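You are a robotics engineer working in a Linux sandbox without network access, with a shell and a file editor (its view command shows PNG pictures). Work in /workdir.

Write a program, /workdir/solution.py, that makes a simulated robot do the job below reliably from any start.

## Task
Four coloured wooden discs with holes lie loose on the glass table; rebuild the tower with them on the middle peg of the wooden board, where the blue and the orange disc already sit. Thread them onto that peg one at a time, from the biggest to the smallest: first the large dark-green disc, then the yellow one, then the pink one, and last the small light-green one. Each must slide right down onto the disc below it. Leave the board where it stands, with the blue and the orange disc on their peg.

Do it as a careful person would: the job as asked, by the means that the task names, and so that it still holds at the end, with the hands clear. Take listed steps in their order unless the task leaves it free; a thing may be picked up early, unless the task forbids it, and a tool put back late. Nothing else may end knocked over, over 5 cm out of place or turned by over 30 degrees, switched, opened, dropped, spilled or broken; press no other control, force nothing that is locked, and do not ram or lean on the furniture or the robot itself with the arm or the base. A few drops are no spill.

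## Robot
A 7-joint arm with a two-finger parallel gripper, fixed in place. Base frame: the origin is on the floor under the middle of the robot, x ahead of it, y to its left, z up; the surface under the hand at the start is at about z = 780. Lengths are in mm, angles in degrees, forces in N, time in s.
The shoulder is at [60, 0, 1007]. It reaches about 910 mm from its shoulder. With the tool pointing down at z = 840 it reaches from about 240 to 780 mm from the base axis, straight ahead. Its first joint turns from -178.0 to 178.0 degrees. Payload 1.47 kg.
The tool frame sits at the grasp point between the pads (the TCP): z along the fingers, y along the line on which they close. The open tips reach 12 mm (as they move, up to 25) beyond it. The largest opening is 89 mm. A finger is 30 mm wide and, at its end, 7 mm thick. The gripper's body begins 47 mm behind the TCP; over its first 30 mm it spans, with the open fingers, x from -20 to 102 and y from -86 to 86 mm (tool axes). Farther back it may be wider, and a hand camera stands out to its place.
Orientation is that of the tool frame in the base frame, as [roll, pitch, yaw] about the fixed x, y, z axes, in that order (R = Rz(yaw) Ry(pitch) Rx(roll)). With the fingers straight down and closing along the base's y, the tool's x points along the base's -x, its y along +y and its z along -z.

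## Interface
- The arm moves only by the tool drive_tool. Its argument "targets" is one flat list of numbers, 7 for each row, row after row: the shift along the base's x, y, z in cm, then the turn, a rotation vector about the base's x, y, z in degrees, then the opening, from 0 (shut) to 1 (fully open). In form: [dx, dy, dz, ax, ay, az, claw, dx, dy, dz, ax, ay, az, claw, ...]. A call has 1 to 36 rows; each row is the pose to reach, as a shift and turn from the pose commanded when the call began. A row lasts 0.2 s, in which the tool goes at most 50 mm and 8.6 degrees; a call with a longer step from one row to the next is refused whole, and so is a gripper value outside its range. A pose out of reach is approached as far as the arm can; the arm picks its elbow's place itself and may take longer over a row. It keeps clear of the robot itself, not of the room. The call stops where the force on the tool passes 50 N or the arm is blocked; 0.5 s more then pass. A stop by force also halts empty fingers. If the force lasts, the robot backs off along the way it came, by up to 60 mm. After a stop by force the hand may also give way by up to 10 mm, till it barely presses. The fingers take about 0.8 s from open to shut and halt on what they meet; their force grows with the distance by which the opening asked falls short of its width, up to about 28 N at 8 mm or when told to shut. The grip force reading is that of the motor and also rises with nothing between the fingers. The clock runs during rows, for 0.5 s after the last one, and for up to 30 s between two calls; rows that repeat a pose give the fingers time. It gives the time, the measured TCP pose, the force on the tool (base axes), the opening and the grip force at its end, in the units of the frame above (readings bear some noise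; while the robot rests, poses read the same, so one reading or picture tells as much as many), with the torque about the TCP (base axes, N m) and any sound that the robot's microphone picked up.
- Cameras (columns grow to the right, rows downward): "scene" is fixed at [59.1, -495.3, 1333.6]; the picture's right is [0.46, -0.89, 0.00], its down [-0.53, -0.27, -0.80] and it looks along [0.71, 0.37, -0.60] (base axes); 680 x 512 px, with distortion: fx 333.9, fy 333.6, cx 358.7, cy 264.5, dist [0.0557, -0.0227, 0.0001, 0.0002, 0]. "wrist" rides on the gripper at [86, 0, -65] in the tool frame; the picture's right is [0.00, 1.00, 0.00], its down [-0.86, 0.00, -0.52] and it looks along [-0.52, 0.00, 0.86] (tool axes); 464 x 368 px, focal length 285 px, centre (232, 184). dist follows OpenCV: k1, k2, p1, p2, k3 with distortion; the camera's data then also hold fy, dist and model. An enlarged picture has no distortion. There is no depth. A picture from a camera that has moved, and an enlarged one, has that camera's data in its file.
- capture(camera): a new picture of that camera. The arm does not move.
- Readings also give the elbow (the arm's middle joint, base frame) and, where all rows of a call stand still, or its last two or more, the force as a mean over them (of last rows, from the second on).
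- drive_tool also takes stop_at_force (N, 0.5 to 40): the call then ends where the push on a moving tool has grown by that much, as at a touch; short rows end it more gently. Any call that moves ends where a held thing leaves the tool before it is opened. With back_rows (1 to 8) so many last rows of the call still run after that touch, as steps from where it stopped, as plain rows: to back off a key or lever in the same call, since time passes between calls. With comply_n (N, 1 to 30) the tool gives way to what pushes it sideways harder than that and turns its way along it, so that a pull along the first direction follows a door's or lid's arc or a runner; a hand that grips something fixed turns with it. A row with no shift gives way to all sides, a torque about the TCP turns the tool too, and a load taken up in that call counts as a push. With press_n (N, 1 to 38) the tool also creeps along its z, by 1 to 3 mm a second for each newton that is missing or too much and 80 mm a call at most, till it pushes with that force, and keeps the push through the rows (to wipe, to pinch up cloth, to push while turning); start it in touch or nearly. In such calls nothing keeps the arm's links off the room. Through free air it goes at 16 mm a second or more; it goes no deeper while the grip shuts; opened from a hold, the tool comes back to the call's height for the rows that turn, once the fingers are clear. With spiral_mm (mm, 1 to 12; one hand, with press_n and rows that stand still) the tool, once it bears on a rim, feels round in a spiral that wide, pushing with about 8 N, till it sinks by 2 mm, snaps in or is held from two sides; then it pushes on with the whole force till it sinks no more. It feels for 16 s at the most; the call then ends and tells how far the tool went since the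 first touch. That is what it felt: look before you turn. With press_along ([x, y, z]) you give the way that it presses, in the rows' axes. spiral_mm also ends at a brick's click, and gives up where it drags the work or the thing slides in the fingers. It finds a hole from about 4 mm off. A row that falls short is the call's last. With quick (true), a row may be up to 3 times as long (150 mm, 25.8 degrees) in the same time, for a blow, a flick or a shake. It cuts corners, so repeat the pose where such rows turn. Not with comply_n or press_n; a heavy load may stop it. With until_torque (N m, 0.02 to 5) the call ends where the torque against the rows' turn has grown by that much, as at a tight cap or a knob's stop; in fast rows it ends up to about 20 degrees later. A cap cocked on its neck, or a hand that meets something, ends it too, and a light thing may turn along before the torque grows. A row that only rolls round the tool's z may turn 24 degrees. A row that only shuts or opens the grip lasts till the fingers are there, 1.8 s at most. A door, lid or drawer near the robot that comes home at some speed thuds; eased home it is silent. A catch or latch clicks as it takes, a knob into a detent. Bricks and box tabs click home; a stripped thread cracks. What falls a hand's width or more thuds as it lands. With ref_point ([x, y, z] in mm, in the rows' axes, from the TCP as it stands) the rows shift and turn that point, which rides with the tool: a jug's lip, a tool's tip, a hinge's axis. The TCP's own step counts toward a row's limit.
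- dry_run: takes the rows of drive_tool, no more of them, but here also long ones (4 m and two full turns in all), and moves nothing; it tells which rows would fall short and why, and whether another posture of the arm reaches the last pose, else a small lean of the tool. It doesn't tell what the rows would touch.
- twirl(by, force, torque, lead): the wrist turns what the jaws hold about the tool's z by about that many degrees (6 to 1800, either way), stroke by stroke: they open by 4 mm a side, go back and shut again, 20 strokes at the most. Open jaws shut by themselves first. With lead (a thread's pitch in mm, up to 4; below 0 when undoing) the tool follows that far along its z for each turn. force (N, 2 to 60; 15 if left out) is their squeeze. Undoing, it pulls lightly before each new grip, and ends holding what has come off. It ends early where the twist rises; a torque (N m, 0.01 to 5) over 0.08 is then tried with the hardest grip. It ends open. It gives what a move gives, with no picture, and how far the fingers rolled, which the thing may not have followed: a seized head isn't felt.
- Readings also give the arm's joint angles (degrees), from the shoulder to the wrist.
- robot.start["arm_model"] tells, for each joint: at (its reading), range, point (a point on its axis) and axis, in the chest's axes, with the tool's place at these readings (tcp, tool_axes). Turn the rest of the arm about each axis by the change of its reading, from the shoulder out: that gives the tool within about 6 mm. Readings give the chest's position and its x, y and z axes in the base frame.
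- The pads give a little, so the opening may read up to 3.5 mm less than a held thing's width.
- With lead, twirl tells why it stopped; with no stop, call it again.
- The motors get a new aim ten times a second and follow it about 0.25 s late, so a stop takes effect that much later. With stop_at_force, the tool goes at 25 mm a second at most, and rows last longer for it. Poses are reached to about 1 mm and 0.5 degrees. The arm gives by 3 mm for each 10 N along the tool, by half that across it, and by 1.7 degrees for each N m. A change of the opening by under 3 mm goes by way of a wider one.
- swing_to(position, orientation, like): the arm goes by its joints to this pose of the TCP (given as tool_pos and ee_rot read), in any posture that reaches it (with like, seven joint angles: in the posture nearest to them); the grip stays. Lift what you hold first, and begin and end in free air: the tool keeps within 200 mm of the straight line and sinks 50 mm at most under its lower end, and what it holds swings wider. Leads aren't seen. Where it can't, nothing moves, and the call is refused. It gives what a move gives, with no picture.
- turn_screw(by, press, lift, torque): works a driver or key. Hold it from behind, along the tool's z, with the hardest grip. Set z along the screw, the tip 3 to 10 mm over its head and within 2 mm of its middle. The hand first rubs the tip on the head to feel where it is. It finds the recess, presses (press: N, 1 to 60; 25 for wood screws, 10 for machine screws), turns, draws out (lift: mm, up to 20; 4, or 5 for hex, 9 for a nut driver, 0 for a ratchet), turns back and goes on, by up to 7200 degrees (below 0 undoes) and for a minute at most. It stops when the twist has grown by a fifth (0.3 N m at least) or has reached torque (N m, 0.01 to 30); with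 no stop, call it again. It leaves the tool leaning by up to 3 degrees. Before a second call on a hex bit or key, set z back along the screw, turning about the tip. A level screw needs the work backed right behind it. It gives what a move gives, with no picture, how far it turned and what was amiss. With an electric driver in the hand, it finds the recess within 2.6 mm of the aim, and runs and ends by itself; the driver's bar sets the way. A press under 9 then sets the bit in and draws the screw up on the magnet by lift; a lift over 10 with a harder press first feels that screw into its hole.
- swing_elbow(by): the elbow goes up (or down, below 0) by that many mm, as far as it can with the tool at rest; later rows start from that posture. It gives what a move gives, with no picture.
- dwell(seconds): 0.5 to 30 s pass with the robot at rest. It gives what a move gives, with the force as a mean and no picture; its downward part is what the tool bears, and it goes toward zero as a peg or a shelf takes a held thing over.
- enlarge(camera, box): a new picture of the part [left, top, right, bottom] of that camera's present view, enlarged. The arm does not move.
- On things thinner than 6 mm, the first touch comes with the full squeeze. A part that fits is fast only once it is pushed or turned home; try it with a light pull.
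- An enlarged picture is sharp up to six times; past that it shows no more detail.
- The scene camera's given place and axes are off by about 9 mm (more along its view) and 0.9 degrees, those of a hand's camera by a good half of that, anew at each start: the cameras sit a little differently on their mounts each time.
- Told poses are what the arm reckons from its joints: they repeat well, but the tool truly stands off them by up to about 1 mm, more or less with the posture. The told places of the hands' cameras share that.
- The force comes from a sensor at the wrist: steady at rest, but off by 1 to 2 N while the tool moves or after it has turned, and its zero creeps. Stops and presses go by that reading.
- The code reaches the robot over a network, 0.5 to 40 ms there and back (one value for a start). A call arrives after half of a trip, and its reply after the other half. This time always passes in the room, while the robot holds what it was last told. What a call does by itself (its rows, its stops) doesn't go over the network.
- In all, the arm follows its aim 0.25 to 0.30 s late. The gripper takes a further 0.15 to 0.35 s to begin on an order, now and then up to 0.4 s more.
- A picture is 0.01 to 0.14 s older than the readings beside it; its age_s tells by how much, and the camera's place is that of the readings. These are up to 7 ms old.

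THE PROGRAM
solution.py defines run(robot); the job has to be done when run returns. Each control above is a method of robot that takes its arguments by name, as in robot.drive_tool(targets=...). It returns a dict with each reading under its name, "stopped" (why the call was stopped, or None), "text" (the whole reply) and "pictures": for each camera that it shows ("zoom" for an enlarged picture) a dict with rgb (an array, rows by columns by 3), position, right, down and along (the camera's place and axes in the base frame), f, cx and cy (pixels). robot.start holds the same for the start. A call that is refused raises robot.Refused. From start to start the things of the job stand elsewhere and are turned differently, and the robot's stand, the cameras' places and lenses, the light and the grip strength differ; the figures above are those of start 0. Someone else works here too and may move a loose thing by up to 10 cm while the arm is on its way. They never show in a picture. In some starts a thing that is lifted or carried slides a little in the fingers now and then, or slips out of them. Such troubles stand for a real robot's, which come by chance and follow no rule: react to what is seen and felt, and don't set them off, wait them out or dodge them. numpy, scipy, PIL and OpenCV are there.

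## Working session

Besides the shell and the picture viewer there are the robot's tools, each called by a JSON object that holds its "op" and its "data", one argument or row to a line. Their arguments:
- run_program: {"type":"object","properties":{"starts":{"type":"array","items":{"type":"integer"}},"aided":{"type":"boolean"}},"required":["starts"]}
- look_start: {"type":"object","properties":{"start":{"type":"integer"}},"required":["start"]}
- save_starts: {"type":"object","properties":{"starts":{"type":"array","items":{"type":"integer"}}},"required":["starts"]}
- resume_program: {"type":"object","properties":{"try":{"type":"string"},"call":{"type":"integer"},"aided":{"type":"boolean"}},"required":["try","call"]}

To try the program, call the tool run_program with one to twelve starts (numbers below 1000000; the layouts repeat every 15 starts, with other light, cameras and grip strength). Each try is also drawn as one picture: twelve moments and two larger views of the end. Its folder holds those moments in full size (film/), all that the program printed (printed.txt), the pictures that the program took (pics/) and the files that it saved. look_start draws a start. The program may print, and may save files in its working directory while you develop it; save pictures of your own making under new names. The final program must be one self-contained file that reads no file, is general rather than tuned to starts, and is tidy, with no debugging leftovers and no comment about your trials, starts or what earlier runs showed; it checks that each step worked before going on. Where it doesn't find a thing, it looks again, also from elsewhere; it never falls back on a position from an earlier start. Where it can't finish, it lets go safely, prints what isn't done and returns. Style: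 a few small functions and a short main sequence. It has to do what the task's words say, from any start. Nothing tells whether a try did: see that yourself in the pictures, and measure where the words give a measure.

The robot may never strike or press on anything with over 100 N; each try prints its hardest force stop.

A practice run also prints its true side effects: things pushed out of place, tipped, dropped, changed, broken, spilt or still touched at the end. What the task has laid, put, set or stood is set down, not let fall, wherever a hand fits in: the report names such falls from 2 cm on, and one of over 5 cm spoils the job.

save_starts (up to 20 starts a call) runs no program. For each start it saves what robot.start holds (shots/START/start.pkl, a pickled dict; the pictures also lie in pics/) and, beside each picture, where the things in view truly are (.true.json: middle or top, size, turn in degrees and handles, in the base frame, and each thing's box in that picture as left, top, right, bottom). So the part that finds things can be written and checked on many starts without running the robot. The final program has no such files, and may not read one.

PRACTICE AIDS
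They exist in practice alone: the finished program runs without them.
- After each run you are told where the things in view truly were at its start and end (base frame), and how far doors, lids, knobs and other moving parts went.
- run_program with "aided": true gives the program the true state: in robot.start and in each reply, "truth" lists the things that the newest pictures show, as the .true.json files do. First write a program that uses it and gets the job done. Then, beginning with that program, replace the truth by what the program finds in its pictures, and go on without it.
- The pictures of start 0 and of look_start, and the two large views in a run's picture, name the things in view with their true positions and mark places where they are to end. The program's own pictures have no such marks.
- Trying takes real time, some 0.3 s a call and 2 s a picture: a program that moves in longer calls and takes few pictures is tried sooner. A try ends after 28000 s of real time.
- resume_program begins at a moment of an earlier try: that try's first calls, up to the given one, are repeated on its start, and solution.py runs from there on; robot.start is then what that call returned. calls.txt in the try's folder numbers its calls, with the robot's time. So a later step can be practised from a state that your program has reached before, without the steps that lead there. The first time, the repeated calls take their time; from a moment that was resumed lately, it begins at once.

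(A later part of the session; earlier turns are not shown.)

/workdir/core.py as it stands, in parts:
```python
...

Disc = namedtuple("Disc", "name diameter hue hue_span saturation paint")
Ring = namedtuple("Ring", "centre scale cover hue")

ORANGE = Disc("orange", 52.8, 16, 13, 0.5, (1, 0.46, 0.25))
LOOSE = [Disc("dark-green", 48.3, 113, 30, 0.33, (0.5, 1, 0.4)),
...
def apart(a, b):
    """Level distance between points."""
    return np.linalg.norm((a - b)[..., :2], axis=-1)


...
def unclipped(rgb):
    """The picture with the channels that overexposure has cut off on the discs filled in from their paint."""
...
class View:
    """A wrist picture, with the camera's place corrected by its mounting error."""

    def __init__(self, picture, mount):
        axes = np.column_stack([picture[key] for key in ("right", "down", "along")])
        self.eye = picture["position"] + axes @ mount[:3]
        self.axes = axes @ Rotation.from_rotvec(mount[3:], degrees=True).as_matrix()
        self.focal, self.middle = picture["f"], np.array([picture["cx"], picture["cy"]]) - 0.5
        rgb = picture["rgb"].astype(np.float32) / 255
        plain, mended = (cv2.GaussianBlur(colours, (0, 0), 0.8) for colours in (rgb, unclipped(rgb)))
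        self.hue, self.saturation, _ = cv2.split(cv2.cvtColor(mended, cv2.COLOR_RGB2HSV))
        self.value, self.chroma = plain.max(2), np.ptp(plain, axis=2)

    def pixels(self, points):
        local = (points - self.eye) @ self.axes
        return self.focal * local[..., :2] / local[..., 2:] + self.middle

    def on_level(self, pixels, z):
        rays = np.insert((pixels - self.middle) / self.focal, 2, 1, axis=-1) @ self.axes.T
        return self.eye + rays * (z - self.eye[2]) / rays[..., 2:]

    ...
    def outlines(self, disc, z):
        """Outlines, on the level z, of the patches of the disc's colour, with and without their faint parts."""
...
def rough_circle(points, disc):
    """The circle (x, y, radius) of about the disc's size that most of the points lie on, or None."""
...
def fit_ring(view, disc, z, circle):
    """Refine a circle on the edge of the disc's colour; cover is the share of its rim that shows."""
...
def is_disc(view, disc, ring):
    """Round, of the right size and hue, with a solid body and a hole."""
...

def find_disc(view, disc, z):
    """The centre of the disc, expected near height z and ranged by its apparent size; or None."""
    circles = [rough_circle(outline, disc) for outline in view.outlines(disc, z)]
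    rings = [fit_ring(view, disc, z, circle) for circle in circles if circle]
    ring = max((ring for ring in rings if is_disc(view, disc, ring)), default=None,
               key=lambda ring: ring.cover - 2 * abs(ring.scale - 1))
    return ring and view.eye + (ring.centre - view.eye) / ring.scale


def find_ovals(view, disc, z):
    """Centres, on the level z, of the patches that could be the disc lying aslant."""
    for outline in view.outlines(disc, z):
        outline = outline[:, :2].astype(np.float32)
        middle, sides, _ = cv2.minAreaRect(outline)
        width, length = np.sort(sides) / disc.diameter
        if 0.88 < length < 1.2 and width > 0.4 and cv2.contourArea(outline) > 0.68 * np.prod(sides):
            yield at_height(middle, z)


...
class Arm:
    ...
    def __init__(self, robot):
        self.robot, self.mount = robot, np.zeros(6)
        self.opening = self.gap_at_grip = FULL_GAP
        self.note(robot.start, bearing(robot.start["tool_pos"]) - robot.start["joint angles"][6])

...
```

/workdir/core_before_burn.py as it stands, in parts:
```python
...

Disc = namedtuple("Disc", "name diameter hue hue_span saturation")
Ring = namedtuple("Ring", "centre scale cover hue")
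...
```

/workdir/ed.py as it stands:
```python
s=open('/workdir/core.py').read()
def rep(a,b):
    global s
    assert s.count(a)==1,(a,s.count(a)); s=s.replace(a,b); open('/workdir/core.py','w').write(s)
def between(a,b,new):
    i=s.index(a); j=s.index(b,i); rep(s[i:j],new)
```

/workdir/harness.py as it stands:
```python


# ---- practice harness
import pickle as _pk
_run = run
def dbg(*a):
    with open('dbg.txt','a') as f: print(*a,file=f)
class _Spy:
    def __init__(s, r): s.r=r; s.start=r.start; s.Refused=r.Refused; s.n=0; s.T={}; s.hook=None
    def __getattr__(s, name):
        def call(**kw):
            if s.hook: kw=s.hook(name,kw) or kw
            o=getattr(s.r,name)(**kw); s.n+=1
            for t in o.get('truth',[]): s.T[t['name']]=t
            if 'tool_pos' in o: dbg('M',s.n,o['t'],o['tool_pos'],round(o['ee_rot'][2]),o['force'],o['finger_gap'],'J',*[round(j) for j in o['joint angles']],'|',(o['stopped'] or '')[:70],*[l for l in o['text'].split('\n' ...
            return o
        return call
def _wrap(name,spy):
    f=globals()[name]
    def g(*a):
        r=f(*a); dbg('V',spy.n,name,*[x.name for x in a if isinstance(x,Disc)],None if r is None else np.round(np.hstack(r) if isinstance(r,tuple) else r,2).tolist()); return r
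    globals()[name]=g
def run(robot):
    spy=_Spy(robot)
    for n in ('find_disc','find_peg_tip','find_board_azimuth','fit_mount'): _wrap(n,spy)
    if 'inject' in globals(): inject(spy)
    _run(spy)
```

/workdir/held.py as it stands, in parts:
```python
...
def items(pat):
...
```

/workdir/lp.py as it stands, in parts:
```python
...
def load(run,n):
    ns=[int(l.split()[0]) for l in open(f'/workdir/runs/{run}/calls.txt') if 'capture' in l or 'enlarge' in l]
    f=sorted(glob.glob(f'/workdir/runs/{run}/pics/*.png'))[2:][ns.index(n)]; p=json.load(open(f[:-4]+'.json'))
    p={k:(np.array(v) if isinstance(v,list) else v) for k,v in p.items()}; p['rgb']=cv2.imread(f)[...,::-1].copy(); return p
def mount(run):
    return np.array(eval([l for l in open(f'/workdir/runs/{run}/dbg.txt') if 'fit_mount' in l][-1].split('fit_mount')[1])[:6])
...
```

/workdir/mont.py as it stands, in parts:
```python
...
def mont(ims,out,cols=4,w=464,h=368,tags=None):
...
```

View /workdir/m.png

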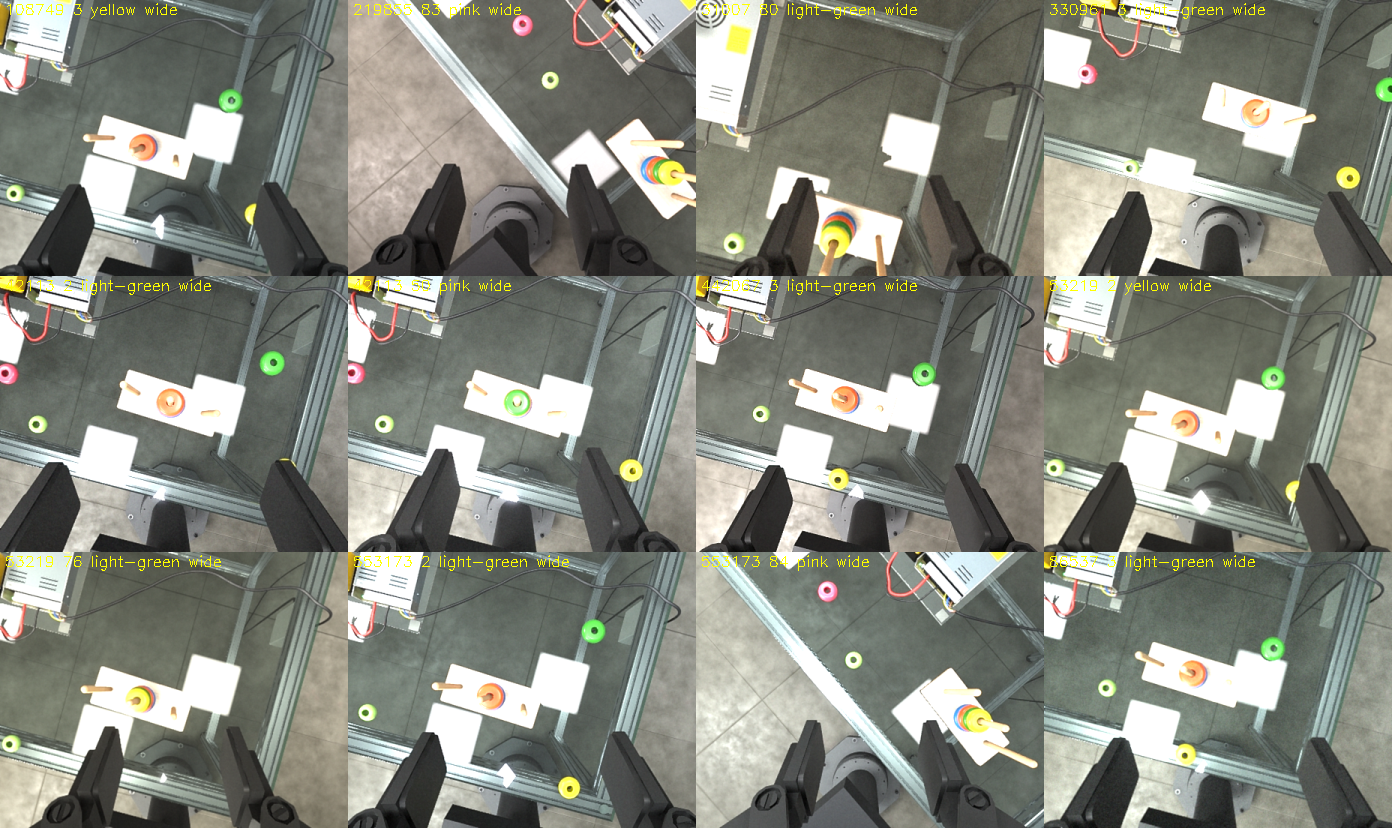

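```bash
cd /workdir && export OMP_NUM_THREADS=1 && cp core.py core_v1.py && python - <<'E'
from ed import *
between('        rgb = picture["rgb"]','\n    def pixels','''        smooth = cv2.GaussianBlur(unclipped(picture["rgb"].astype(np.float32) / 255), (0, 0), 0.8)
        self.hue, self.saturation, self.value = cv2.split(cv2.cvtColor(smooth, cv2.COLOR_RGB2HSV))
        self.chroma = self.saturation * self.value
''')
E
cat > real.py <<'E'
import sys,importlib; from lp import *; from mont import mont
C=importlib.import_module(sys.argv[1])
r='030_start603018'; ims=[];tags=[]
ns=[int(l.split()[0]) for l in open(f'runs/{r}/calls.txt') if 'capture' in l]
P=dict(zip([C.ORANGE]+C.LOOSE,np.array([[472,176,815],[658,5,788],[327,-32,788],[423,562,788],[371,418,788.]])))
for n in ns[:19]:
    p=load(r,n); v=C.View(p,np.zeros(6)); m=(C.unclipped(p['rgb'].astype(np.float32)/255)*125).clip(0,255).astype(np.uint8)
    for i,(d,c) in enumerate(P.items()):
        u=v.pixels(c)
        if n>31 and i<3: continue
        e=C.find_disc(v,d,c[2])
        if 20<u[0]<444 and 20<u[1]<340 and (c-v.eye)@v.axes[:,2]>0:
            x,y=u.astype(int); ims.append(m[y-20:y+20,x-20:x+20]); tags.append(f'{n} {None if e is None else (e-c).round().astype(int)}')
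        elif e is not None: print('other',n,d.name,e-c)
mont(ims,'m.png',cols=8,w=160,h=160,tags=tags)
E
python over.py core 131 025; python real.py core
```

```text
26 bad
azim  0/61 dxy<1.9 z 0.0..0.0 | held dark-green 0/26 dxy<0.2 z -0.6..0.1 | held light-green 0/26 dxy<0.2 z -0.6..0.2 | held pink 0/25 dxy<0.1 z -0.5..0.2 | held yellow 0/25 dxy<0.1 z -0.7..0.4 | table dark-green 0/28 dxy<0.2 z -0.2..0.8 | table light-green 0/25 dxy<0.1 z -0.3..1.0 | table pink 0/28 dxy<0.1 z -0.0..0.8 | table yellow 0/27 dxy<0.2 z 0.1..1.1 | tip dark-green 0/13 dxy<0.2 z 0.0..0.0 | tip orange 0/24 dxy<3.9 z 0.0..0.0 | tip pink 0/12 dxy<0.2 z 0.0..0.0 | tip yellow 0/12 dxy<0.4 z 0.0..0.0 | tower dark-green 3/25 dxy<0.1 z -0.4..0.1 | tower light-green 9/12 dxy<0.2 z -0.3..0.9 | tower orange 0/108 dxy<0.3 z -0.6..1.2 | tower pink 0/24 dxy<0.1 z -1.2..0.3 | tower yellow 0/24 dxy<0.2 z -0.1..1.2 | wide dark-green 0/28 dxy<3.9 z -3.9..6.9 | wide light-green 5/48 dxy<32.6 z -49.7..27.9 | wide orange 7/12 dxy<0.8 z -6.8..1.5 | wide pink 0/30 dxy<18.1 z -25.0..17.3 | wide yellow 2/26 dxy<11.3 z -7.6..22.0 | 
other 6 orange [ -8.77903288   1.00857705 -18.0442067 ]
other 28 dark-green [-1.66219631  5.2009253   6.86825021]
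other 44 light-green [  3.71648324 -10.86133479  14.40842533]
other 71 light-green [-3.03969309  7.82305609 -9.40577743]
```

View /workdir/m.png

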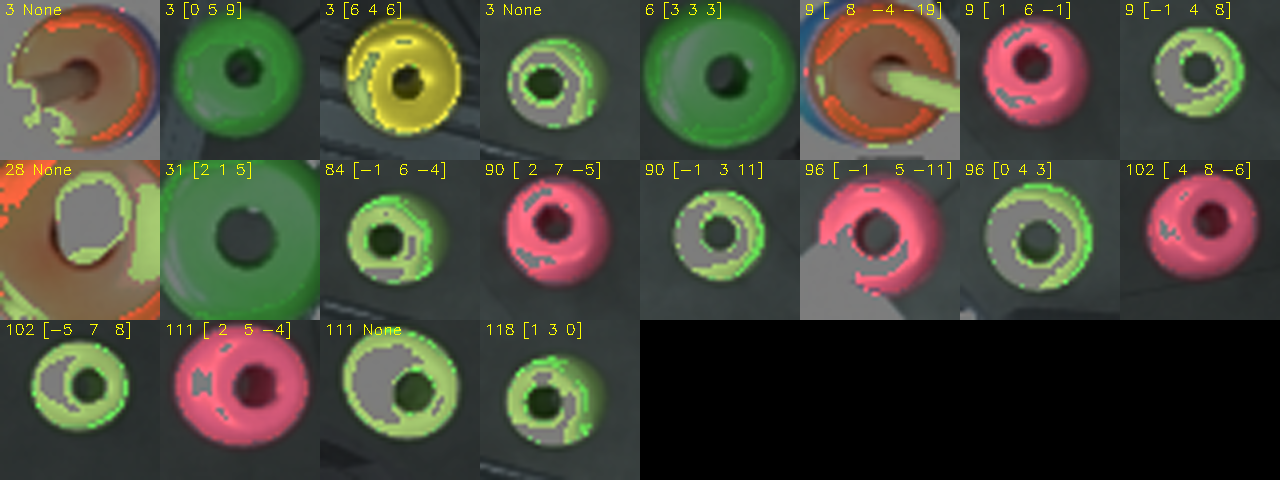

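```bash
cd /workdir && export OMP_NUM_THREADS=1 && cp core_before_burn.py core.py && python - <<'E'
from ed import *
rep('"name diameter hue hue_span saturation")','"name diameter hue hue_span saturation paint")')
between('ORANGE = Disc','THICK = ','''ORANGE = Disc("orange", 52.8, 16, 13, 0.5, (1, 0.5, 0.3))
LOOSE = [Disc("dark-green", 48.3, 113, 30, 0.33, (0.5, 1, 0.4)),
         Disc("yellow", 43.6, 57, 15, 0.35, (1, 0.97, 0.3)),
         Disc("pink", 39.1, 351, 18, 0.3, (1, 0.42, 0.51)),
         Disc("light-green", 34.1, 87, 25, 0.27, (0.82, 1, 0.56))]
''')
rep('''    def __init__(self, picture, mount):
''','''    def __init__(self, picture, mount):
        self.picture, self.mount = picture, mount
''')
rep('''    def pixels(self''','''    def unclipped(self, disc):
        """This view with the colours that overexposure has cut off filled in as the disc's paint has them."""
        rgb, paint = self.picture["rgb"], np.array(disc.paint)
        weakest = rgb[..., paint.argmin(), None]
        due = weakest * paint / paint.min()
        cut_off = (rgb > 240) & (due > rgb) & (weakest < min(240, 550 * paint.min()))
        return View({**self.picture, "rgb": np.where(cut_off, due, rgb)}, self.mount)

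    def pixels(self''')
between('def find_disc(','def find_ovals','''def best_ring(view, disc, z):
    circles = [rough_circle(outline, disc) for outline in view.outlines(disc, z)]
    rings = [fit_ring(view, disc, z, circle) for circle in circles if circle]
    return max((ring for ring in rings if is_disc(view, disc, ring)), default=None,
               key=lambda ring: ring.cover - 2 * abs(ring.scale - 1))


def find_disc(view, disc, z):
    """The centre of the disc, expected near height z and ranged by its apparent size; or None."""
    ring = best_ring(view, disc, z) or best_ring(view.unclipped(disc), disc, z)
    return ring and view.eye + (ring.centre - view.eye) / ring.scale


''')
E
sed -i 's/; m=(C.unclipped.*$//; s/^        e=C.find_disc(v,d,c\[2\])/&; m=(v.unclipped(d).picture["rgb"]*.5).clip(0,255).astype(np.uint8)/' real.py
python over.py core 131 025; python over.py core 115 025; python real.py core
```

```text
6 bad
azim  0/61 dxy<2.1 z 0.0..0.0 | held dark-green 0/26 dxy<0.1 z -0.4..0.1 | held light-green 0/26 dxy<0.2 z -0.8..0.1 | held pink 0/25 dxy<0.2 z -0.6..0.2 | held yellow 0/25 dxy<0.2 z -0.4..0.2 | table dark-green 0/28 dxy<0.2 z -0.1..0.8 | table light-green 0/25 dxy<0.1 z -0.3..1.8 | table pink 0/28 dxy<0.2 z 0.0..1.2 | table yellow 0/27 dxy<0.1 z -0.2..1.1 | tip dark-green 0/13 dxy<0.2 z 0.0..0.0 | tip orange 0/24 dxy<1.3 z 0.0..0.0 | tip pink 0/12 dxy<0.3 z 0.0..0.0 | tip yellow 0/12 dxy<0.7 z 0.0..0.0 | tower dark-green 0/25 dxy<0.0 z -0.3..0.1 | tower light-green 1/12 dxy<0.4 z -0.2..6.1 | tower orange 0/108 dxy<0.4 z -1.2..1.2 | tower pink 0/24 dxy<0.2 z -1.7..0.1 | tower yellow 0/24 dxy<0.3 z 0.1..1.6 | wide dark-green 0/28 dxy<4.3 z -1.9..6.4 | wide light-green 4/48 dxy<27.8 z -49.7..31.9 | wide orange 0/12 dxy<1.3 z -2.5..5.3 | wide pink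 0/30 dxy<16.8 z -23.2..18.7 | wide yellow 1/26 dxy<16.3 z -12.6..31.7 | 
0 bad
azim  0/61 dxy<2.0 z 0.0..0.0 | held dark-green 0/26 dxy<1.0 z -6.8..0.1 | held light-green 0/26 dxy<0.2 z -0.5..0.2 | held pink 0/25 dxy<0.1 z -0.5..0.1 | held yellow 0/25 dxy<0.2 z -0.5..0.1 | table dark-green 0/28 dxy<0.2 z -0.1..0.8 | table light-green 0/25 dxy<0.1 z -0.1..1.1 | table pink 0/28 dxy<0.1 z -0.0..1.2 | table yellow 0/27 dxy<0.1 z -0.1..0.7 | tip dark-green 0/13 dxy<0.2 z 0.0..0.0 | tip orange 0/24 dxy<0.3 z 0.0..0.0 | tip pink 0/12 dxy<0.2 z 0.0..0.0 | tip yellow 0/12 dxy<0.2 z 0.0..0.0 | tower dark-green 0/25 dxy<0.0 z -0.3..0.2 | tower light-green 0/12 dxy<0.1 z -0.2..0.5 | tower orange 0/108 dxy<0.2 z -0.3..0.8 | tower pink 0/24 dxy<0.1 z -1.0..0.2 | tower yellow 0/24 dxy<0.2 z 0.1..1.6 | wide dark-green 0/28 dxy<1.2 z -1.2..1.8 | wide light-green 0/48 dxy<34.1 z -50.9..24.3 | wide orange 0/12 dxy<0.9 z -1.9..7.0 | wide pink 0/30 dxy<16.2 z -9.6..21.4 | wide yellow 0/26 dxy<13.2 z -9.1..24.7 | 
other 6 orange [ -7.66581265   0.64502158 -16.67041944]
other 28 dark-green [-1.90564758  5.37040656  7.20076   ]
other 44 light-green [ 0.14194168 -2.77657291  4.60266543]
other 71 light-green [ 0.22201948 -3.36162483  5.27786247]
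```

View /workdir/m.png

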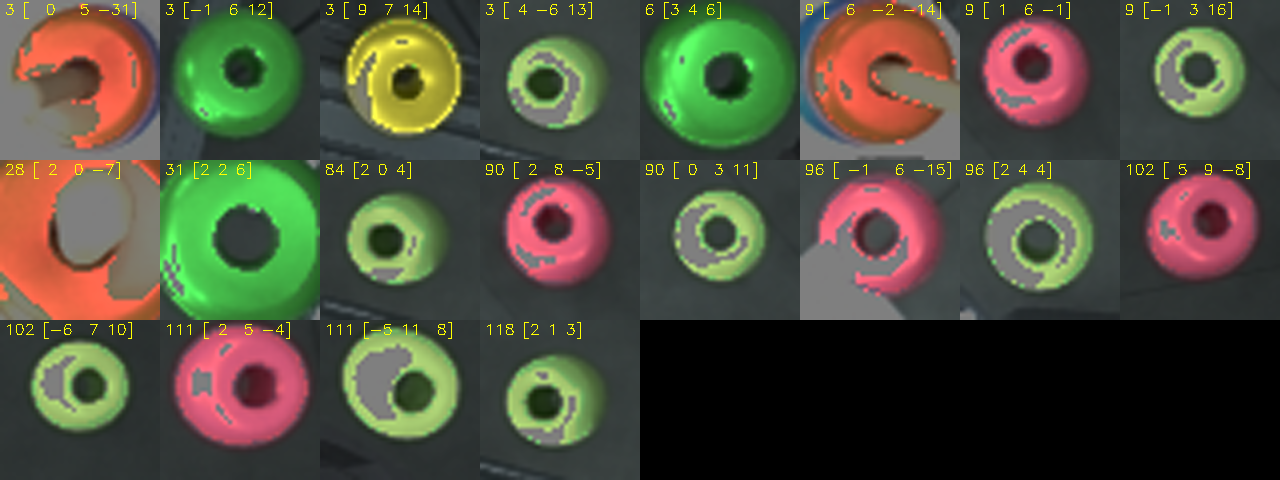

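```bash
cd /workdir && export OMP_NUM_THREADS=1 && cat > fp.py <<'E'
import glob,sys,lp,cv2,numpy as np,core as C
from multiprocessing import Pool
cv2.setNumThreads(1); T=float(sys.argv[1]); D={d.name:d for d in C.LOOSE}
def one(r):
    r=r.split('/')[1]; out=[]; m=lp.mount(r); L=[l.split() for l in open(f'runs/{r}/dbg.txt') if l[0]=='V']
    g=T/cv2.imread(f'runs/{r}/pics/000_wrist.png').mean() if T else 1
    home={}; until={}
    for w in L:
        if w[2]=='find_disc' and w[3] in D and w[4]!='None':
            c=np.array(eval(' '.join(w[4:])))
            if c[2]>900: until.setdefault(w[3],last)
            elif w[3] not in until: home[w[3]]=c; last=int(w[1])
    cnt=0
    for n in sorted({int(w[1]) for w in L}):
        p=lp.load(r,n); p['rgb']=(p['rgb']*g).clip(0,255).astype(np.uint8); v=C.View(p,m)
        for i,(k,d) in enumerate(D.items()):
            if n>until[k]: continue
            for z in ([787.6] if p['f']<330 else [831+15.3*i]):
                e=C.find_disc(v,d,z); cnt+=1
                if e is not None and C.apart(v.on_level(v.pixels(e),787.6),home[k])>20: out.append((r,n,k,e.round(),C.best_ring(v,d,z) is not None))
    return out,cnt
R=Pool(2).map(one,sum([sorted(glob.glob(f'runs/{a}_*')) for a in sys.argv[2:]],[]))
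print(sum(c for _,c in R),'checks'); [print(*x) for o,_ in R for x in o]
E
time python fp.py 0 025; python fp.py 110 025; python fp.py 135 025; cat core.py harness.py > solution.py
```

```text
1343 checks
025_start31007 27 light-green [621.  38. 875.] True
025_start31007 49 light-green [519. 177. 900.] True
025_start31007 64 light-green [520. 177. 900.] True
1343 checks
025_start31007 27 light-green [621.  38. 875.] True
025_start31007 49 light-green [519. 177. 900.] True
025_start31007 64 light-green [520. 177. 900.] True
1343 checks
025_start31007 27 light-green [621.  38. 875.] True
025_start31007 49 light-green [519. 177. 900.] True
025_start31007 64 light-green [520. 177. 900.] True
real	0m30.384s
user	0m55.817s
sys	0m0.534s
```

{"op": "run_program", "data": {
  "starts": [603018,18,65,601006,604024]
}}

```text
start 603018: the program ran to its end; ended at 199 s after 140 calls; force stops 0; side effects: none; picture: runs/032_start603018/film.png
truly, at the start (base frame, mm): large green disc middle [658.0, 5.0, 788.0], turned 130.0 degrees; middle peg top [471.0, 175.0, 792.0], turned -92.0 degrees; yellow disc middle [327.0, -32.0, 788.0], turned -154.0 degrees; pink disc middle [423.0, 562.0, 788.0], turned -26.0 degrees; small green disc middle [371.0, 418.0, 788.0], turned 176.0 degrees; orange disc middle [472.0, 176.0, 815.0], turned -73.0 degrees; blue disc middle [471.0, 175.0, 800.0], turned -90.0 degrees; wooden peg board middle [471.0, 175.0, 852.0], turned -92.0 degrees; mains cord middle [723.0, 79.0, 783.0]
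truly, at the end (base frame, mm): large green disc middle [472.0, 176.0, 831.0], turned 101.0 degrees; middle peg top [471.0, 175.0, 792.0], turned -92.0 degrees; yellow disc middle [471.0, 175.0, 846.0], turned 92.0 degrees; pink disc middle [472.0, 175.0, 861.0], turned -83.0 degrees; small green disc middle [472.0, 175.0, 876.0], turned 122.0 degrees; orange disc middle [472.0, 176.0, 815.0], turned -73.0 degrees; blue disc middle [471.0, 175.0, 800.0], turned -90.0 degrees; wooden peg board middle [471.0, 175.0, 852.0], turned -92.0 degrees; terminal cover middle [603.0, 417.0, 816.0], turned to -0.0 degrees (shut 0.0, open 85.0); mains cord middle [723.0, 79.0, 783.0]; red stop button middle [631.0, 523.0, 869.0], slid to 0.0 (shut 0.0, open 4.0)
truly, parts that move: terminal cover turns from 0 (shut) to 85 (open) degrees: -0 at the start, -0 to -0 on the way, -0 at the end; red stop button slides from 0 (shut) to 4 (open) mm: 0 at the start, 0 to 0 on the way, 0 at the end; servo flange turns from 0 (shut) to 360 (open) degrees: 0 at the start, 0 to 0 on the way, 0 at the end
The tower is rebuilt.

start 18: the program ran to its end; ended at 213 s after 143 calls; force stops 0; side effects: none; picture: runs/032_start18/film.png
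truly, at the start (base frame, mm): large green disc middle [658.0, 5.0, 788.0], turned 130.0 degrees; middle peg top [471.0, 175.0, 792.0], turned -92.0 degrees; yellow disc middle [327.0, -32.0, 788.0], turned -154.0 degrees; pink disc middle [423.0, 562.0, 788.0], turned -26.0 degrees; small green disc middle [371.0, 418.0, 788.0], turned 176.0 degrees; orange disc middle [472.0, 176.0, 815.0], turned -73.0 degrees; blue disc middle [471.0, 175.0, 800.0], turned -90.0 degrees; wooden peg board middle [471.0, 175.0, 852.0], turned -92.0 degrees
truly, at the end (base frame, mm): large green disc middle [472.0, 175.0, 831.0], turned 100.0 degrees; middle peg top [471.0, 175.0, 792.0], turned -92.0 degrees; yellow disc middle [472.0, 175.0, 846.0], turned 101.0 degrees; pink disc middle [472.0, 175.0, 861.0], turned -84.0 degrees; small green disc middle [471.0, 175.0, 876.0], turned 121.0 degrees; orange disc middle [472.0, 176.0, 815.0], turned -73.0 degrees; blue disc middle [471.0, 175.0, 800.0], turned -90.0 degrees; wooden peg board middle [471.0, 175.0, 852.0], turned -92.0 degrees; terminal cover middle [603.0, 417.0, 816.0], turned to -0.0 degrees (shut 0.0, open 85.0); mains cord middle [723.0, 79.0, 783.0]; red stop button middle [631.0, 523.0, 869.0], slid to 0.0 (shut 0.0, open 4.0)
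truly, parts that move: terminal cover turns from 0 (shut) to 85 (open) degrees: -0 at the start, -0 to -0 on the way, -0 at the end; red stop button slides from 0 (shut) to 4 (open) mm: 0 at the start, 0 to 0 on the way, 0 at the end; servo flange turns from 0 (shut) to 360 (open) degrees: 0 at the start, 0 to 0 on the way, 0 at the end
The tower is rebuilt.

start 65: the program ran to its end; ended at 209 s after 146 calls; force stops 0; side effects: none; picture: runs/032_start65/film.png
truly, at the start (base frame, mm): large green disc middle [634.0, 69.0, 788.0], turned 157.0 degrees; middle peg top [521.0, 125.0, 792.0], turned -92.0 degrees; yellow disc middle [392.0, -65.0, 788.0], turned 163.0 degrees; pink disc middle [500.0, 539.0, 788.0], turned -92.0 degrees; small green disc middle [465.0, 356.0, 788.0], turned 15.0 degrees; orange disc middle [522.0, 126.0, 815.0], turned -73.0 degrees; blue disc middle [521.0, 125.0, 800.0], turned -90.0 degrees; terminal cover middle [653.0, 367.0, 816.0], turned to -0.0 degrees (shut 0.0, open 85.0); wooden peg board middle [521.0, 125.0, 852.0], turned -92.0 degrees; red stop button middle [681.0, 473.0, 869.0], slid to 0.0 (shut 0.0, open 4.0)
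truly, at the end (base frame, mm): large green disc middle [521.0, 126.0, 831.0], turned 74.0 degrees; middle peg top [521.0, 125.0, 792.0], turned -92.0 degrees; yellow disc middle [522.0, 125.0, 846.0], turned 82.0 degrees; pink disc middle [522.0, 126.0, 861.0], turned -144.0 degrees; small green disc middle [521.0, 125.0, 876.0], turned -27.0 degrees; orange disc middle [522.0, 126.0, 815.0], turned -73.0 degrees; blue disc middle [521.0, 125.0, 800.0], turned -90.0 degrees; wooden peg board middle [521.0, 125.0, 852.0], turned -92.0 degrees; terminal cover middle [653.0, 367.0, 816.0], turned to -0.0 degrees (shut 0.0, open 85.0); mains cord middle [773.0, 29.0, 783.0]; red stop button middle [681.0, 473.0, 869.0], slid to 0.0 (shut 0.0, open 4.0)
truly, parts that move: terminal cover turns from 0 (shut) to 85 (open) degrees: -0 at the start, -0 to -0 on the way, -0 at the end; red stop button slides from 0 (shut) to 4 (open) mm: 0 at the start, 0 to 0 on the way, 0 at the end
The tower is rebuilt.

start 601006: the program ran to its end; ended at 188 s after 137 calls; force stops 0; side effects: none; picture: runs/032_start601006/film.png
truly, at the start (base frame, mm): large green disc middle [689.0, -178.0, 788.0], turned 161.0 degrees; middle peg top [571.0, 75.0, 792.0], turned -92.0 degrees; yellow disc middle [494.0, -144.0, 788.0], turned 15.0 degrees; pink disc middle [567.0, 436.0, 788.0], turned -165.0 degrees; small green disc middle [399.0, 296.0, 788.0], turned 131.0 degrees; orange disc middle [572.0, 76.0, 815.0], turned -73.0 degrees; blue disc middle [571.0, 75.0, 800.0], turned -90.0 degrees; wooden peg board middle [571.0, 75.0, 852.0], turned -92.0 degrees; mains cord middle [823.0, -21.0, 783.0]
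truly, at the end (base frame, mm): large green disc middle [572.0, 75.0, 831.0], turned 176.0 degrees; middle peg top [572.0, 76.0, 792.0], turned -92.0 degrees; yellow disc middle [572.0, 75.0, 846.0], turned -16.0 degrees; pink disc middle [571.0, 76.0, 861.0], turned 162.0 degrees; small green disc middle [571.0, 76.0, 876.0], turned 148.0 degrees; orange disc middle [572.0, 76.0, 815.0], turned -73.0 degrees; blue disc middle [571.0, 75.0, 800.0], turned -90.0 degrees; wooden peg board middle [572.0, 76.0, 852.0], turned -92.0 degrees; terminal cover middle [703.0, 317.0, 816.0], turned to -0.0 degrees (shut 0.0, open 85.0); mains cord middle [823.0, -21.0, 783.0]; red stop button middle [731.0, 423.0, 869.0], slid to 0.0 (shut 0.0, open 4.0)
truly, parts that move: terminal cover turns from 0 (shut) to 85 (open) degrees: -0 at the start, -0 to -0 on the way, -0 at the end; red stop button slides from 0 (shut) to 4 (open) mm: 0 at the start, 0 to 0 on the way, 0 at the end
The tower is rebuilt.

start 604024: the program ran to its end; ended at 188 s after 138 calls; force stops 0; side effects: none; picture: runs/032_start604024/film.png
truly, at the start (base frame, mm): large green disc middle [688.0, -70.0, 788.0], turned 78.0 degrees; middle peg top [471.0, 175.0, 792.0], turned -92.0 degrees; yellow disc middle [349.0, -109.0, 788.0], turned -173.0 degrees; pink disc middle [390.0, 463.0, 788.0], turned 130.0 degrees; small green disc middle [333.0, 331.0, 788.0], turned -174.0 degrees; orange disc middle [472.0, 176.0, 815.0], turned -73.0 degrees; blue disc middle [471.0, 175.0, 800.0], turned -90.0 degrees; wooden peg board middle [471.0, 175.0, 852.0], turned -92.0 degrees
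truly, at the end (base frame, mm): large green disc middle [471.0, 175.0, 831.0], turned 73.0 degrees; middle peg top [471.0, 176.0, 792.0], turned -92.0 degrees; yellow disc middle [471.0, 177.0, 846.0], turned 101.0 degrees; pink disc middle [471.0, 177.0, 861.0], turned 73.0 degrees; small green disc middle [472.0, 175.0, 876.0], turned -167.0 degrees; orange disc middle [472.0, 176.0, 815.0], turned -73.0 degrees; blue disc middle [471.0, 175.0, 800.0], turned -90.0 degrees; wooden peg board middle [471.0, 176.0, 852.0], turned -92.0 degrees; terminal cover middle [603.0, 417.0, 816.0], turned to -0.0 degrees (shut 0.0, open 85.0); mains cord middle [723.0, 79.0, 783.0]; red stop button middle [631.0, 523.0, 869.0], slid to 0.0 (shut 0.0, open 4.0)
truly, parts that move: terminal cover turns from 0 (shut) to 85 (open) degrees: -0 at the start, -0 to -0 on the way, -0 at the end; red stop button slides from 0 (shut) to 4 (open) mm: 0 at the start, 0 to 0 on the way, 0 at the end
The tower is rebuilt.
```

```bash
cd /workdir && cat runs/030_start601006/printed.txt runs/030_start604024/printed.txt; sed -n 56,90p runs/030_start601006/calls.txt | cut -c1-60 | tr '\n' ';'; echo; sed -n 85,125p runs/030_start604024/calls.txt | cut -c1-60 | tr '\n' ';'; python -c "
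from lp import *; from mont import mont
ims=[];tags=[]
for r,a,b in (('030_start601006',52,92),('030_start604024',86,118)):
    ns=[int(l.split()[0]) for l in open(f'runs/{r}/calls.txt') if 'capture' in l or 'enlarge' in l]
    for n in [n for n in ns if a<=n<=b][:10]: ims.append(load(r,n)['rgb']); tags.append(r[-4:]+' '+str(n))
mont(ims,'m.png',cols=5,w=320,h=254,tags=tags)
"
```

```text
Trying again: the yellow disc has tipped in the fingers or left them
Trying again: stopped in row 8: the held thing left the tool; the commanded pose is now the measured one
The tower is rebuilt.
Trying again: the pink disc does not sit well in the fingers
The tower is rebuilt.
56 77.7 s enlarge;57 78.6 s drive_tool;58 78.6 s capture;59 78.7 s enlarge;60 79.5 s drive_tool;61 85.7 s drive_tool;62 85.8 s enlarge;63 87.4 s drive_tool;64 89.4 s drive_tool;65 90.1 s drive_tool;66 91.8 s drive_tool;67 93.8 s drive_tool;68 95.8 s swing_elbow;69 97.9 s drive_tool;70 98.0 s enlarge;71 98.1 s capture;72 99.0 s drive_tool;73 99.1 s enlarge;74 100.5 s drive_tool;75 100.6 s enlarge;76 101.4 s drive_tool;77 102.2 s drive_tool;78 102.9 s drive_tool;79 103.8 s swing_elbow;80 106.1 s drive_tool;81 106.9 s drive_tool;82 108.4 s drive_tool;83 109.3 s swing_elbow;84 111.5 s drive_tool;85 111.5 s enlarge;86 112.4 s swing_elbow;87 114.6 s drive_tool;88 114.6 s capture;89 114.7 s enlarge;90 115.8 s drive_tool;
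85 122.3 s drive_tool;86 128.2 s drive_tool;87 128.3 s enlarge;88 129.9 s drive_tool;89 131.7 s drive_tool;90 132.9 s drive_tool;91 134.9 s drive_tool;92 137.0 s drive_tool;93 137.8 s swing_elbow;94 140.4 s drive_tool;95 140.4 s enlarge;96 140.6 s capture;97 141.5 s drive_tool;98 141.6 s enlarge;99 143.0 s drive_tool;100 143.1 s enlarge;101 143.9 s drive_tool;102 144.0 s enlarge;103 144.9 s drive_tool;104 145.7 s drive_tool;105 146.5 s swing_elbow;106 149.1 s drive_tool;107 155.7 s drive_tool;108 162.2 s drive_tool;109 163.3 s drive_tool;110 165.5 s drive_tool;111 166.5 s drive_tool;112 167.3 s swing_elbow;113 169.9 s drive_tool;114 169.9 s enlarge;115 171.0 s swing_elbow;116 173.6 s drive_tool;117 173.6 s capture;118 173.8 s enlarge;119 174.7 s drive_tool;120 180.6 s drive_tool;121 180.7 s enlarge;122 182.3 s drive_tool;123 184.1 s drive_tool;124 184.9 s drive_tool;125 186.3 s drive_tool;
```

View /workdir/m.png

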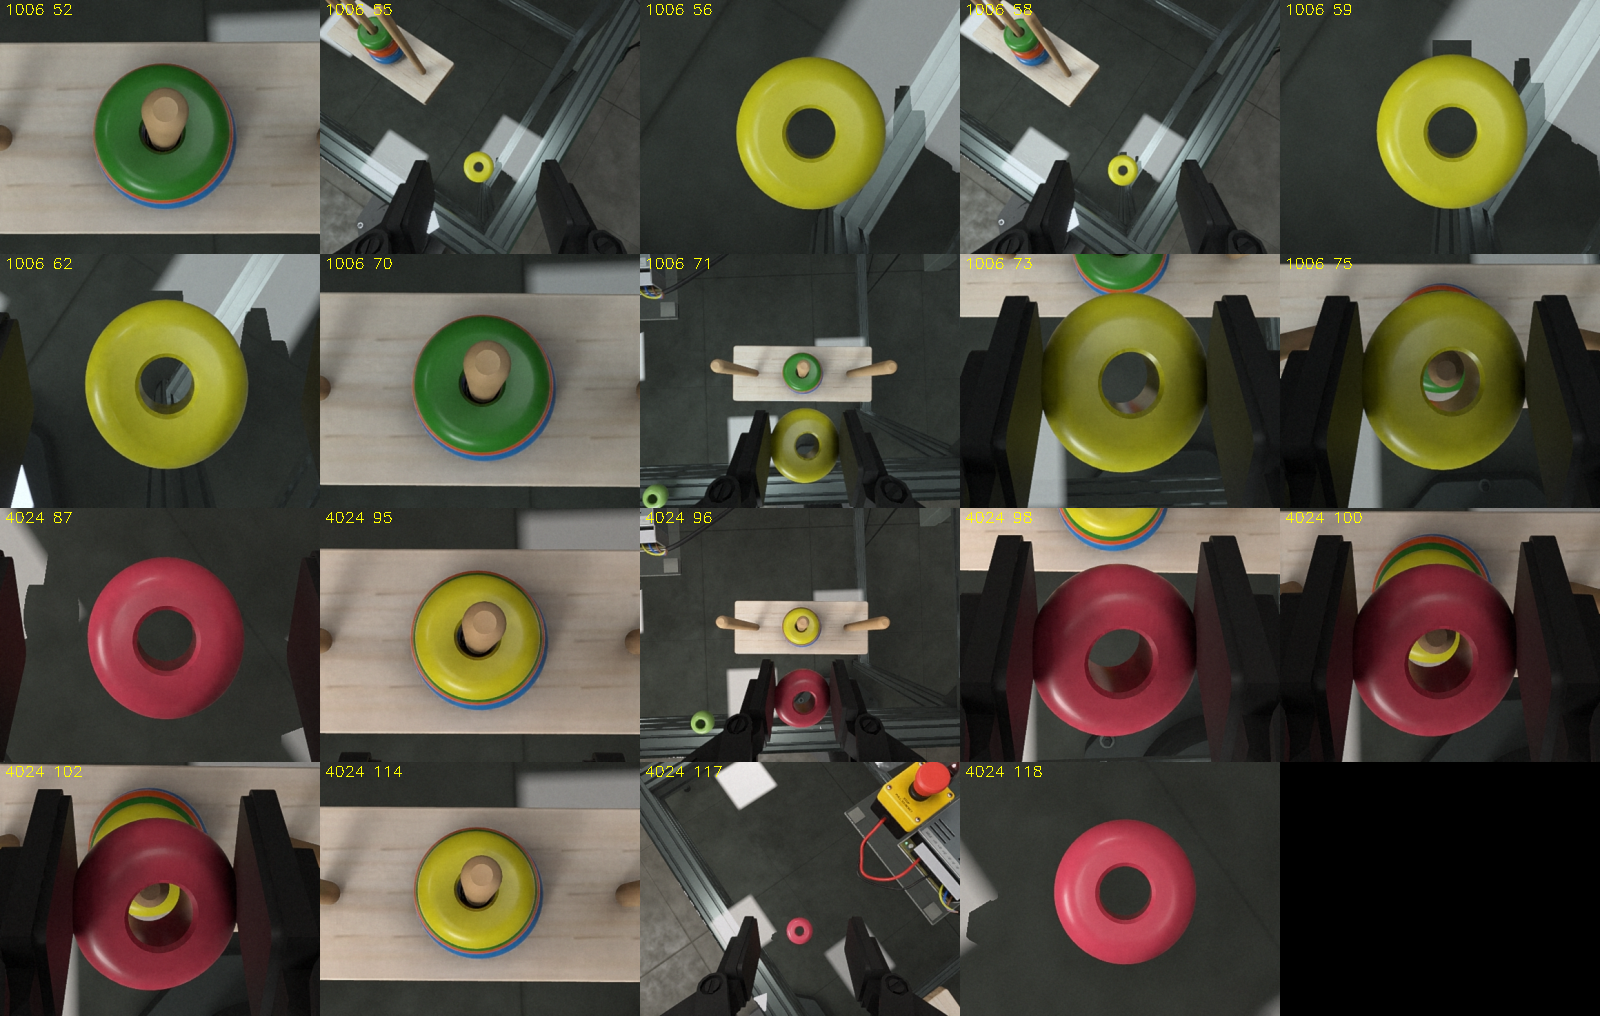

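```bash
cd /workdir && grep -c '' /dev/null; grep -H -E 'tipped|sit well|left the' runs/0{19,20,21,22,23,24,25,30,32}_*/printed.txt | cut -c1-130; ls -d runs/0{19,20,21,22,23,24,25,30,32}_* | wc -l; echo; cat exp.py | head -50; echo ------; cat exp2.py | head -50; echo -----; cat gaps.py
```

```text
0
runs/022_start20011/printed.txt:Trying again: the pink disc has tipped in the fingers or left them
runs/022_start20017/printed.txt:Trying again: the light-green disc has tipped in the fingers or left them
runs/023_start20024/printed.txt:Trying again: the pink disc has tipped in the fingers or left them
runs/023_start20024/printed.txt:Trying again: the pink disc has tipped in the fingers or left them
runs/025_start64325/printed.txt:Trying again: the yellow disc does not sit well in the fingers
runs/030_start601006/printed.txt:Trying again: the yellow disc has tipped in the fingers or left them
runs/030_start601006/printed.txt:Trying again: stopped in row 8: the held thing left the tool; the commanded pose is now the measu
runs/030_start604024/printed.txt:Trying again: the pink disc does not sit well in the fingers
54


def run(robot):
  job=Job(robot); arm=job.arm; job.rise(); un=Arm.unwind; fl=Arm.fly; ev=[]; tag=['']
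  def u(self): ev.append(tag[0]); un(self); abs(self.joints[2])>30 and ev.append(f'!{self.joints[:3].round()}')
  Arm.unwind=u
  for lift in (0,1):
    def f(self,*a):
        if lift: self.note(robot.swing_elbow(by=300),self.azimuth)
        fl(self,*a)
        if abs(self.joints[1])>90: ev.append(f'J2{tag[0]}')
    Arm.fly=f; out=[]
    for i,l in enumerate(LAY):
      try:
        ev.clear(); un(arm); c=at_height(l[0],815); job.tip=at_height(c,925); job.azimuth=-2; job.tower=[ORANGE]; ahead=bearing(c)-15; tag[0]='c'
        for angle, offset, height, turn, tilt in ((90, 150, 400, 0, TILT), (-90, 150, 400, 0, TILT),(0, 0, 275, -70, TILT), (0, 0, 275, 0, TILT), (0, 0, 275, 90, TILT),(45, 85, 245, 45, 0), (-35, 85, 245, -35, 0)):
            arm.put_camera(c + offset * heading(ahead + angle) + height * UP, ahead + turn, tilt)
        peg=at_height(c-45*heading(-2),978); arm.fly(peg,-2)
        for d,p in zip(LOOSE,l[1:]):
            tag[0]=d.name[0]
            if d.name=='pink':
                for r,h,a in ((460,450,15),(640,380,15),(460,450,50)): arm.put_camera(at_height(SHOULDER+r*heading(a),780+h),a,31)
            p=at_height(p,788); az=job.choose_azimuth(d,p,np.empty((0,3))); arm.fly(at_height(p,978),az)
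            arm.drive(at_height(p,960),az,step=.5); job.rise(); tag[0]=d.name[0].upper()
            arm.fly(peg,-2); arm.drive(at_height(c,961),-2,step=1); arm.drive(peg,-2); job.tower.append(d)
      except (Trouble,robot.Refused) as e: ev.append(f'FAIL {tag[0]} {str(e)[:20]} {arm.joints.round()}')
      out.append(f'{i}:'+','.join(ev))
    print(lift,*out)
------

def run(robot):
    arm=Arm(robot); arm.opening=0
    print(arm.position)
    print(arm.drive(arm.position+[0,48,0],arm.azimuth,step=2,stop_at_force=12,press_n=3,press_along=[0,0,-1]),arm.position)
    arm.go(arm.position+150*UP,arm.azimuth)
-----
import glob,sys,re
for f in sorted(glob.glob(sys.argv[1]+'/dbg.txt')):
    out=[];cur=[]
    for l in open(f):
        if l[0]!='M': continue
        g=float(l.split(' J ')[0].split()[-1]); z=float(l.split(']')[0].split()[-1])
        if cur and g>cur[0][0]+5: out.append(cur); cur=[]; prev=g; continue
        if cur or (out or 1) and 'prev' in dir() and g<prev-12 and z<850: cur.append((g,z))
        prev=g
    def fmt(c):
        r=[f'{c[0][0]}']; last=c[0][0]
        for g,z in c:
            if abs(g-last)>.5: r.append(f'{g}@{z:.0f}'); last=g
        return '>'.join(r)
    print(f.split('/')[1],' | '.join(map(fmt,out)))
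```

```bash
cd /workdir && cat inj_tilt.py; for r in 022_start20011 022_start20017 023_start20024 025_start64325; do python gaps.py runs/$r; done; python - <<'E'
import glob
for r in '022_start20011 022_start20017 023_start20024 025_start64325'.split():
    cur=None;prev=89
    for l in open(f'/workdir/runs/{r}/dbg.txt'):
        if l[0]!='M': continue
        g=float(l.split(' J ')[0].split()[-1]); z=float(l.split(']')[0].split()[-1]); t=float(l.split()[2])
        if cur and g>cur[0][1]+5:
            if cur[0][1]-cur[-1][1]>.5: print(r,*[f'{a-cur[0][0]:.0f}s:{b}' for a,b in cur])
            cur=None
        elif cur: cur.append((t,g))
        elif g<prev-12 and z<850: cur=[(t,g)]
        prev=g
E
```

```text
def inject(spy):
    # practice only: grasp with a different lean, so that the disc sits tilted in the fingers
    base=attitude; offs={'dark-green':14,'yellow':-14,'pink':-22,'light-green':20}
    grip=Arm.grip; st={}
    pick=Job.pick
    def p(self,disc): st['d']=disc; st['job']=self; return pick(self,disc)
    Job.pick=p
    def g(self,opening):
        if opening==0 and st['d'].name in offs:
            d=st['d']; t=TILT+offs.pop(d.name); c=self.position+self.rotation.apply(grip_point(d)); az=self.azimuth
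            self.go(c+.5*UP-attitude(az,t).apply(grip_point(d)),az,t); grip(self,0); self.go(self.position+40*UP,az,t); self.go(self.position,az)
        else: grip(self,opening)
    Arm.grip=g
    def hook(name,kw):
        if name=='drive_tool' and 'job' in st and st['job'].arm.opening<70 and apart(st['job'].arm.position,st['job'].tip)<15:
            o=spy.r.capture(camera='wrist'); spy.n+=1; T={t['name']:t for t in o['truth']}
            n={'dark-green':'large green','light-green':'small green'}.get(st['d'].name,st['d'].name)+' disc'
            dbg('T',n,T[n]['centre'],T[n]['tilt'],'board',T['wooden peg board']['centre'],T['wooden peg board']['tilt'])
    spy.hook=hook
022_start20011 48.9>48.3@976 | 43.2 | 39.2>37.5@976 | 38.3 | 34.0
022_start20017 48.7>47.6@868 | 42.9 | 39.1>38.3@978 | 33.9>32.5@978 | 33.1
023_start20024 47.5 | 43.9 | 39.6>37.7@977 | 39.1>36.7@978 | 38.4 | 34.1>33.1@977
025_start64325 48.3 | 42.9>42.2@978 | 43.5 | 39.0 | 34.6
022_start20011 0s:48.9 2s:48.3 3s:48.3 6s:48.3 7s:48.3 11s:48.3 14s:48.3 15s:48.3 17s:48.3 18s:48.3 19s:48.3
022_start20011 0s:39.2 2s:37.5 3s:37.5 7s:37.5 7s:37.5 8s:37.5 11s:37.5 18s:37.5 23s:37.5
022_start20017 0s:48.7 2s:48.7 3s:48.7 6s:48.7 8s:48.7 12s:48.7 16s:47.6 17s:47.6 18s:47.6 19s:47.6 20s:47.6
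022_start20017 0s:39.1 2s:38.3 3s:38.3 6s:38.3 7s:38.3 10s:38.3 13s:38.3 15s:38.3
022_start20017 0s:33.9 2s:33.6 3s:33.6 5s:32.5 6s:32.5 6s:32.5 9s:32.5 15s:32.5 23s:32.5
023_start20024 0s:39.6 2s:39.6 3s:39.6 6s:37.7 7s:37.7 8s:37.7 11s:37.2 17s:37.2 24s:37.2
023_start20024 0s:39.1 2s:39.1 3s:39.1 6s:36.7 7s:36.7 8s:36.7 11s:36.5 18s:36.5 24s:36.5
023_start20024 0s:34.1 2s:33.1 3s:33.1 5s:33.1 7s:33.1 10s:33.1 12s:33.1 14s:33.1
025_start64325 0s:42.9 2s:42.9 3s:42.9 7s:42.9 7s:42.9 9s:42.9 12s:42.2 19s:41.9 26s:41.9
```

```bash
cd /workdir && cp core.py solution.py && md5sum solution.py && diff core_before_burn.py solution.py; python -m pyflakes solution.py 2>&1 | head; awk 'length>120' solution.py | head
```

```text
5ae7c25fdc889b4ed9526f45a897f25a  solution.py
15c15
< Disc = namedtuple("Disc", "name diameter hue hue_span saturation")
---
> Disc = namedtuple("Disc", "name diameter hue hue_span saturation paint")
18,20c18,22
< ORANGE = Disc("orange", 52.8, 16, 13, 0.5)
< LOOSE = [Disc("dark-green", 48.3, 113, 30, 0.33), Disc("yellow", 43.6, 57, 15, 0.35),
<          Disc("pink", 39.1, 351, 18, 0.3), Disc("light-green", 34.1, 87, 25, 0.27)]
---
> ORANGE = Disc("orange", 52.8, 16, 13, 0.5, (1, 0.5, 0.3))
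> LOOSE = [Disc("dark-green", 48.3, 113, 30, 0.33, (0.5, 1, 0.4)),
>          Disc("yellow", 43.6, 57, 15, 0.35, (1, 0.97, 0.3)),
>          Disc("pink", 39.1, 351, 18, 0.3, (1, 0.42, 0.51)),
>          Disc("light-green", 34.1, 87, 25, 0.27, (0.82, 1, 0.56))]
84a87
>         self.picture, self.mount = picture, mount
92a96,103
>     def unclipped(self, disc):
>         """This view with the colours that overexposure has cut off filled in as the disc's paint has them."""
>         rgb, paint = self.picture["rgb"], np.array(disc.paint)
>         weakest = rgb[..., paint.argmin(), None]
>         due = weakest * paint / paint.min()
>         cut_off = (rgb > 240) & (due > rgb) & (weakest < min(240, 550 * paint.min()))
>         return View({**self.picture, "rgb": np.where(cut_off, due, rgb)}, self.mount)
> 
168,169c179
< def find_disc(view, disc, z):
<     """The centre of the disc, expected near height z and ranged by its apparent size; or None."""
---
> def best_ring(view, disc, z):
172c182
<     ring = max((ring for ring in rings if is_disc(view, disc, ring)), default=None,
---
>     return max((ring for ring in rings if is_disc(view, disc, ring)), default=None,
173a184,188
> 
> 
> def find_disc(view, disc, z):
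>     """The centre of the disc, expected near height z and ranged by its apparent size; or None."""
>     ring = best_ring(view, disc, z) or best_ring(view.unclipped(disc), disc, z)
python3.13: No module named pyflakes
```

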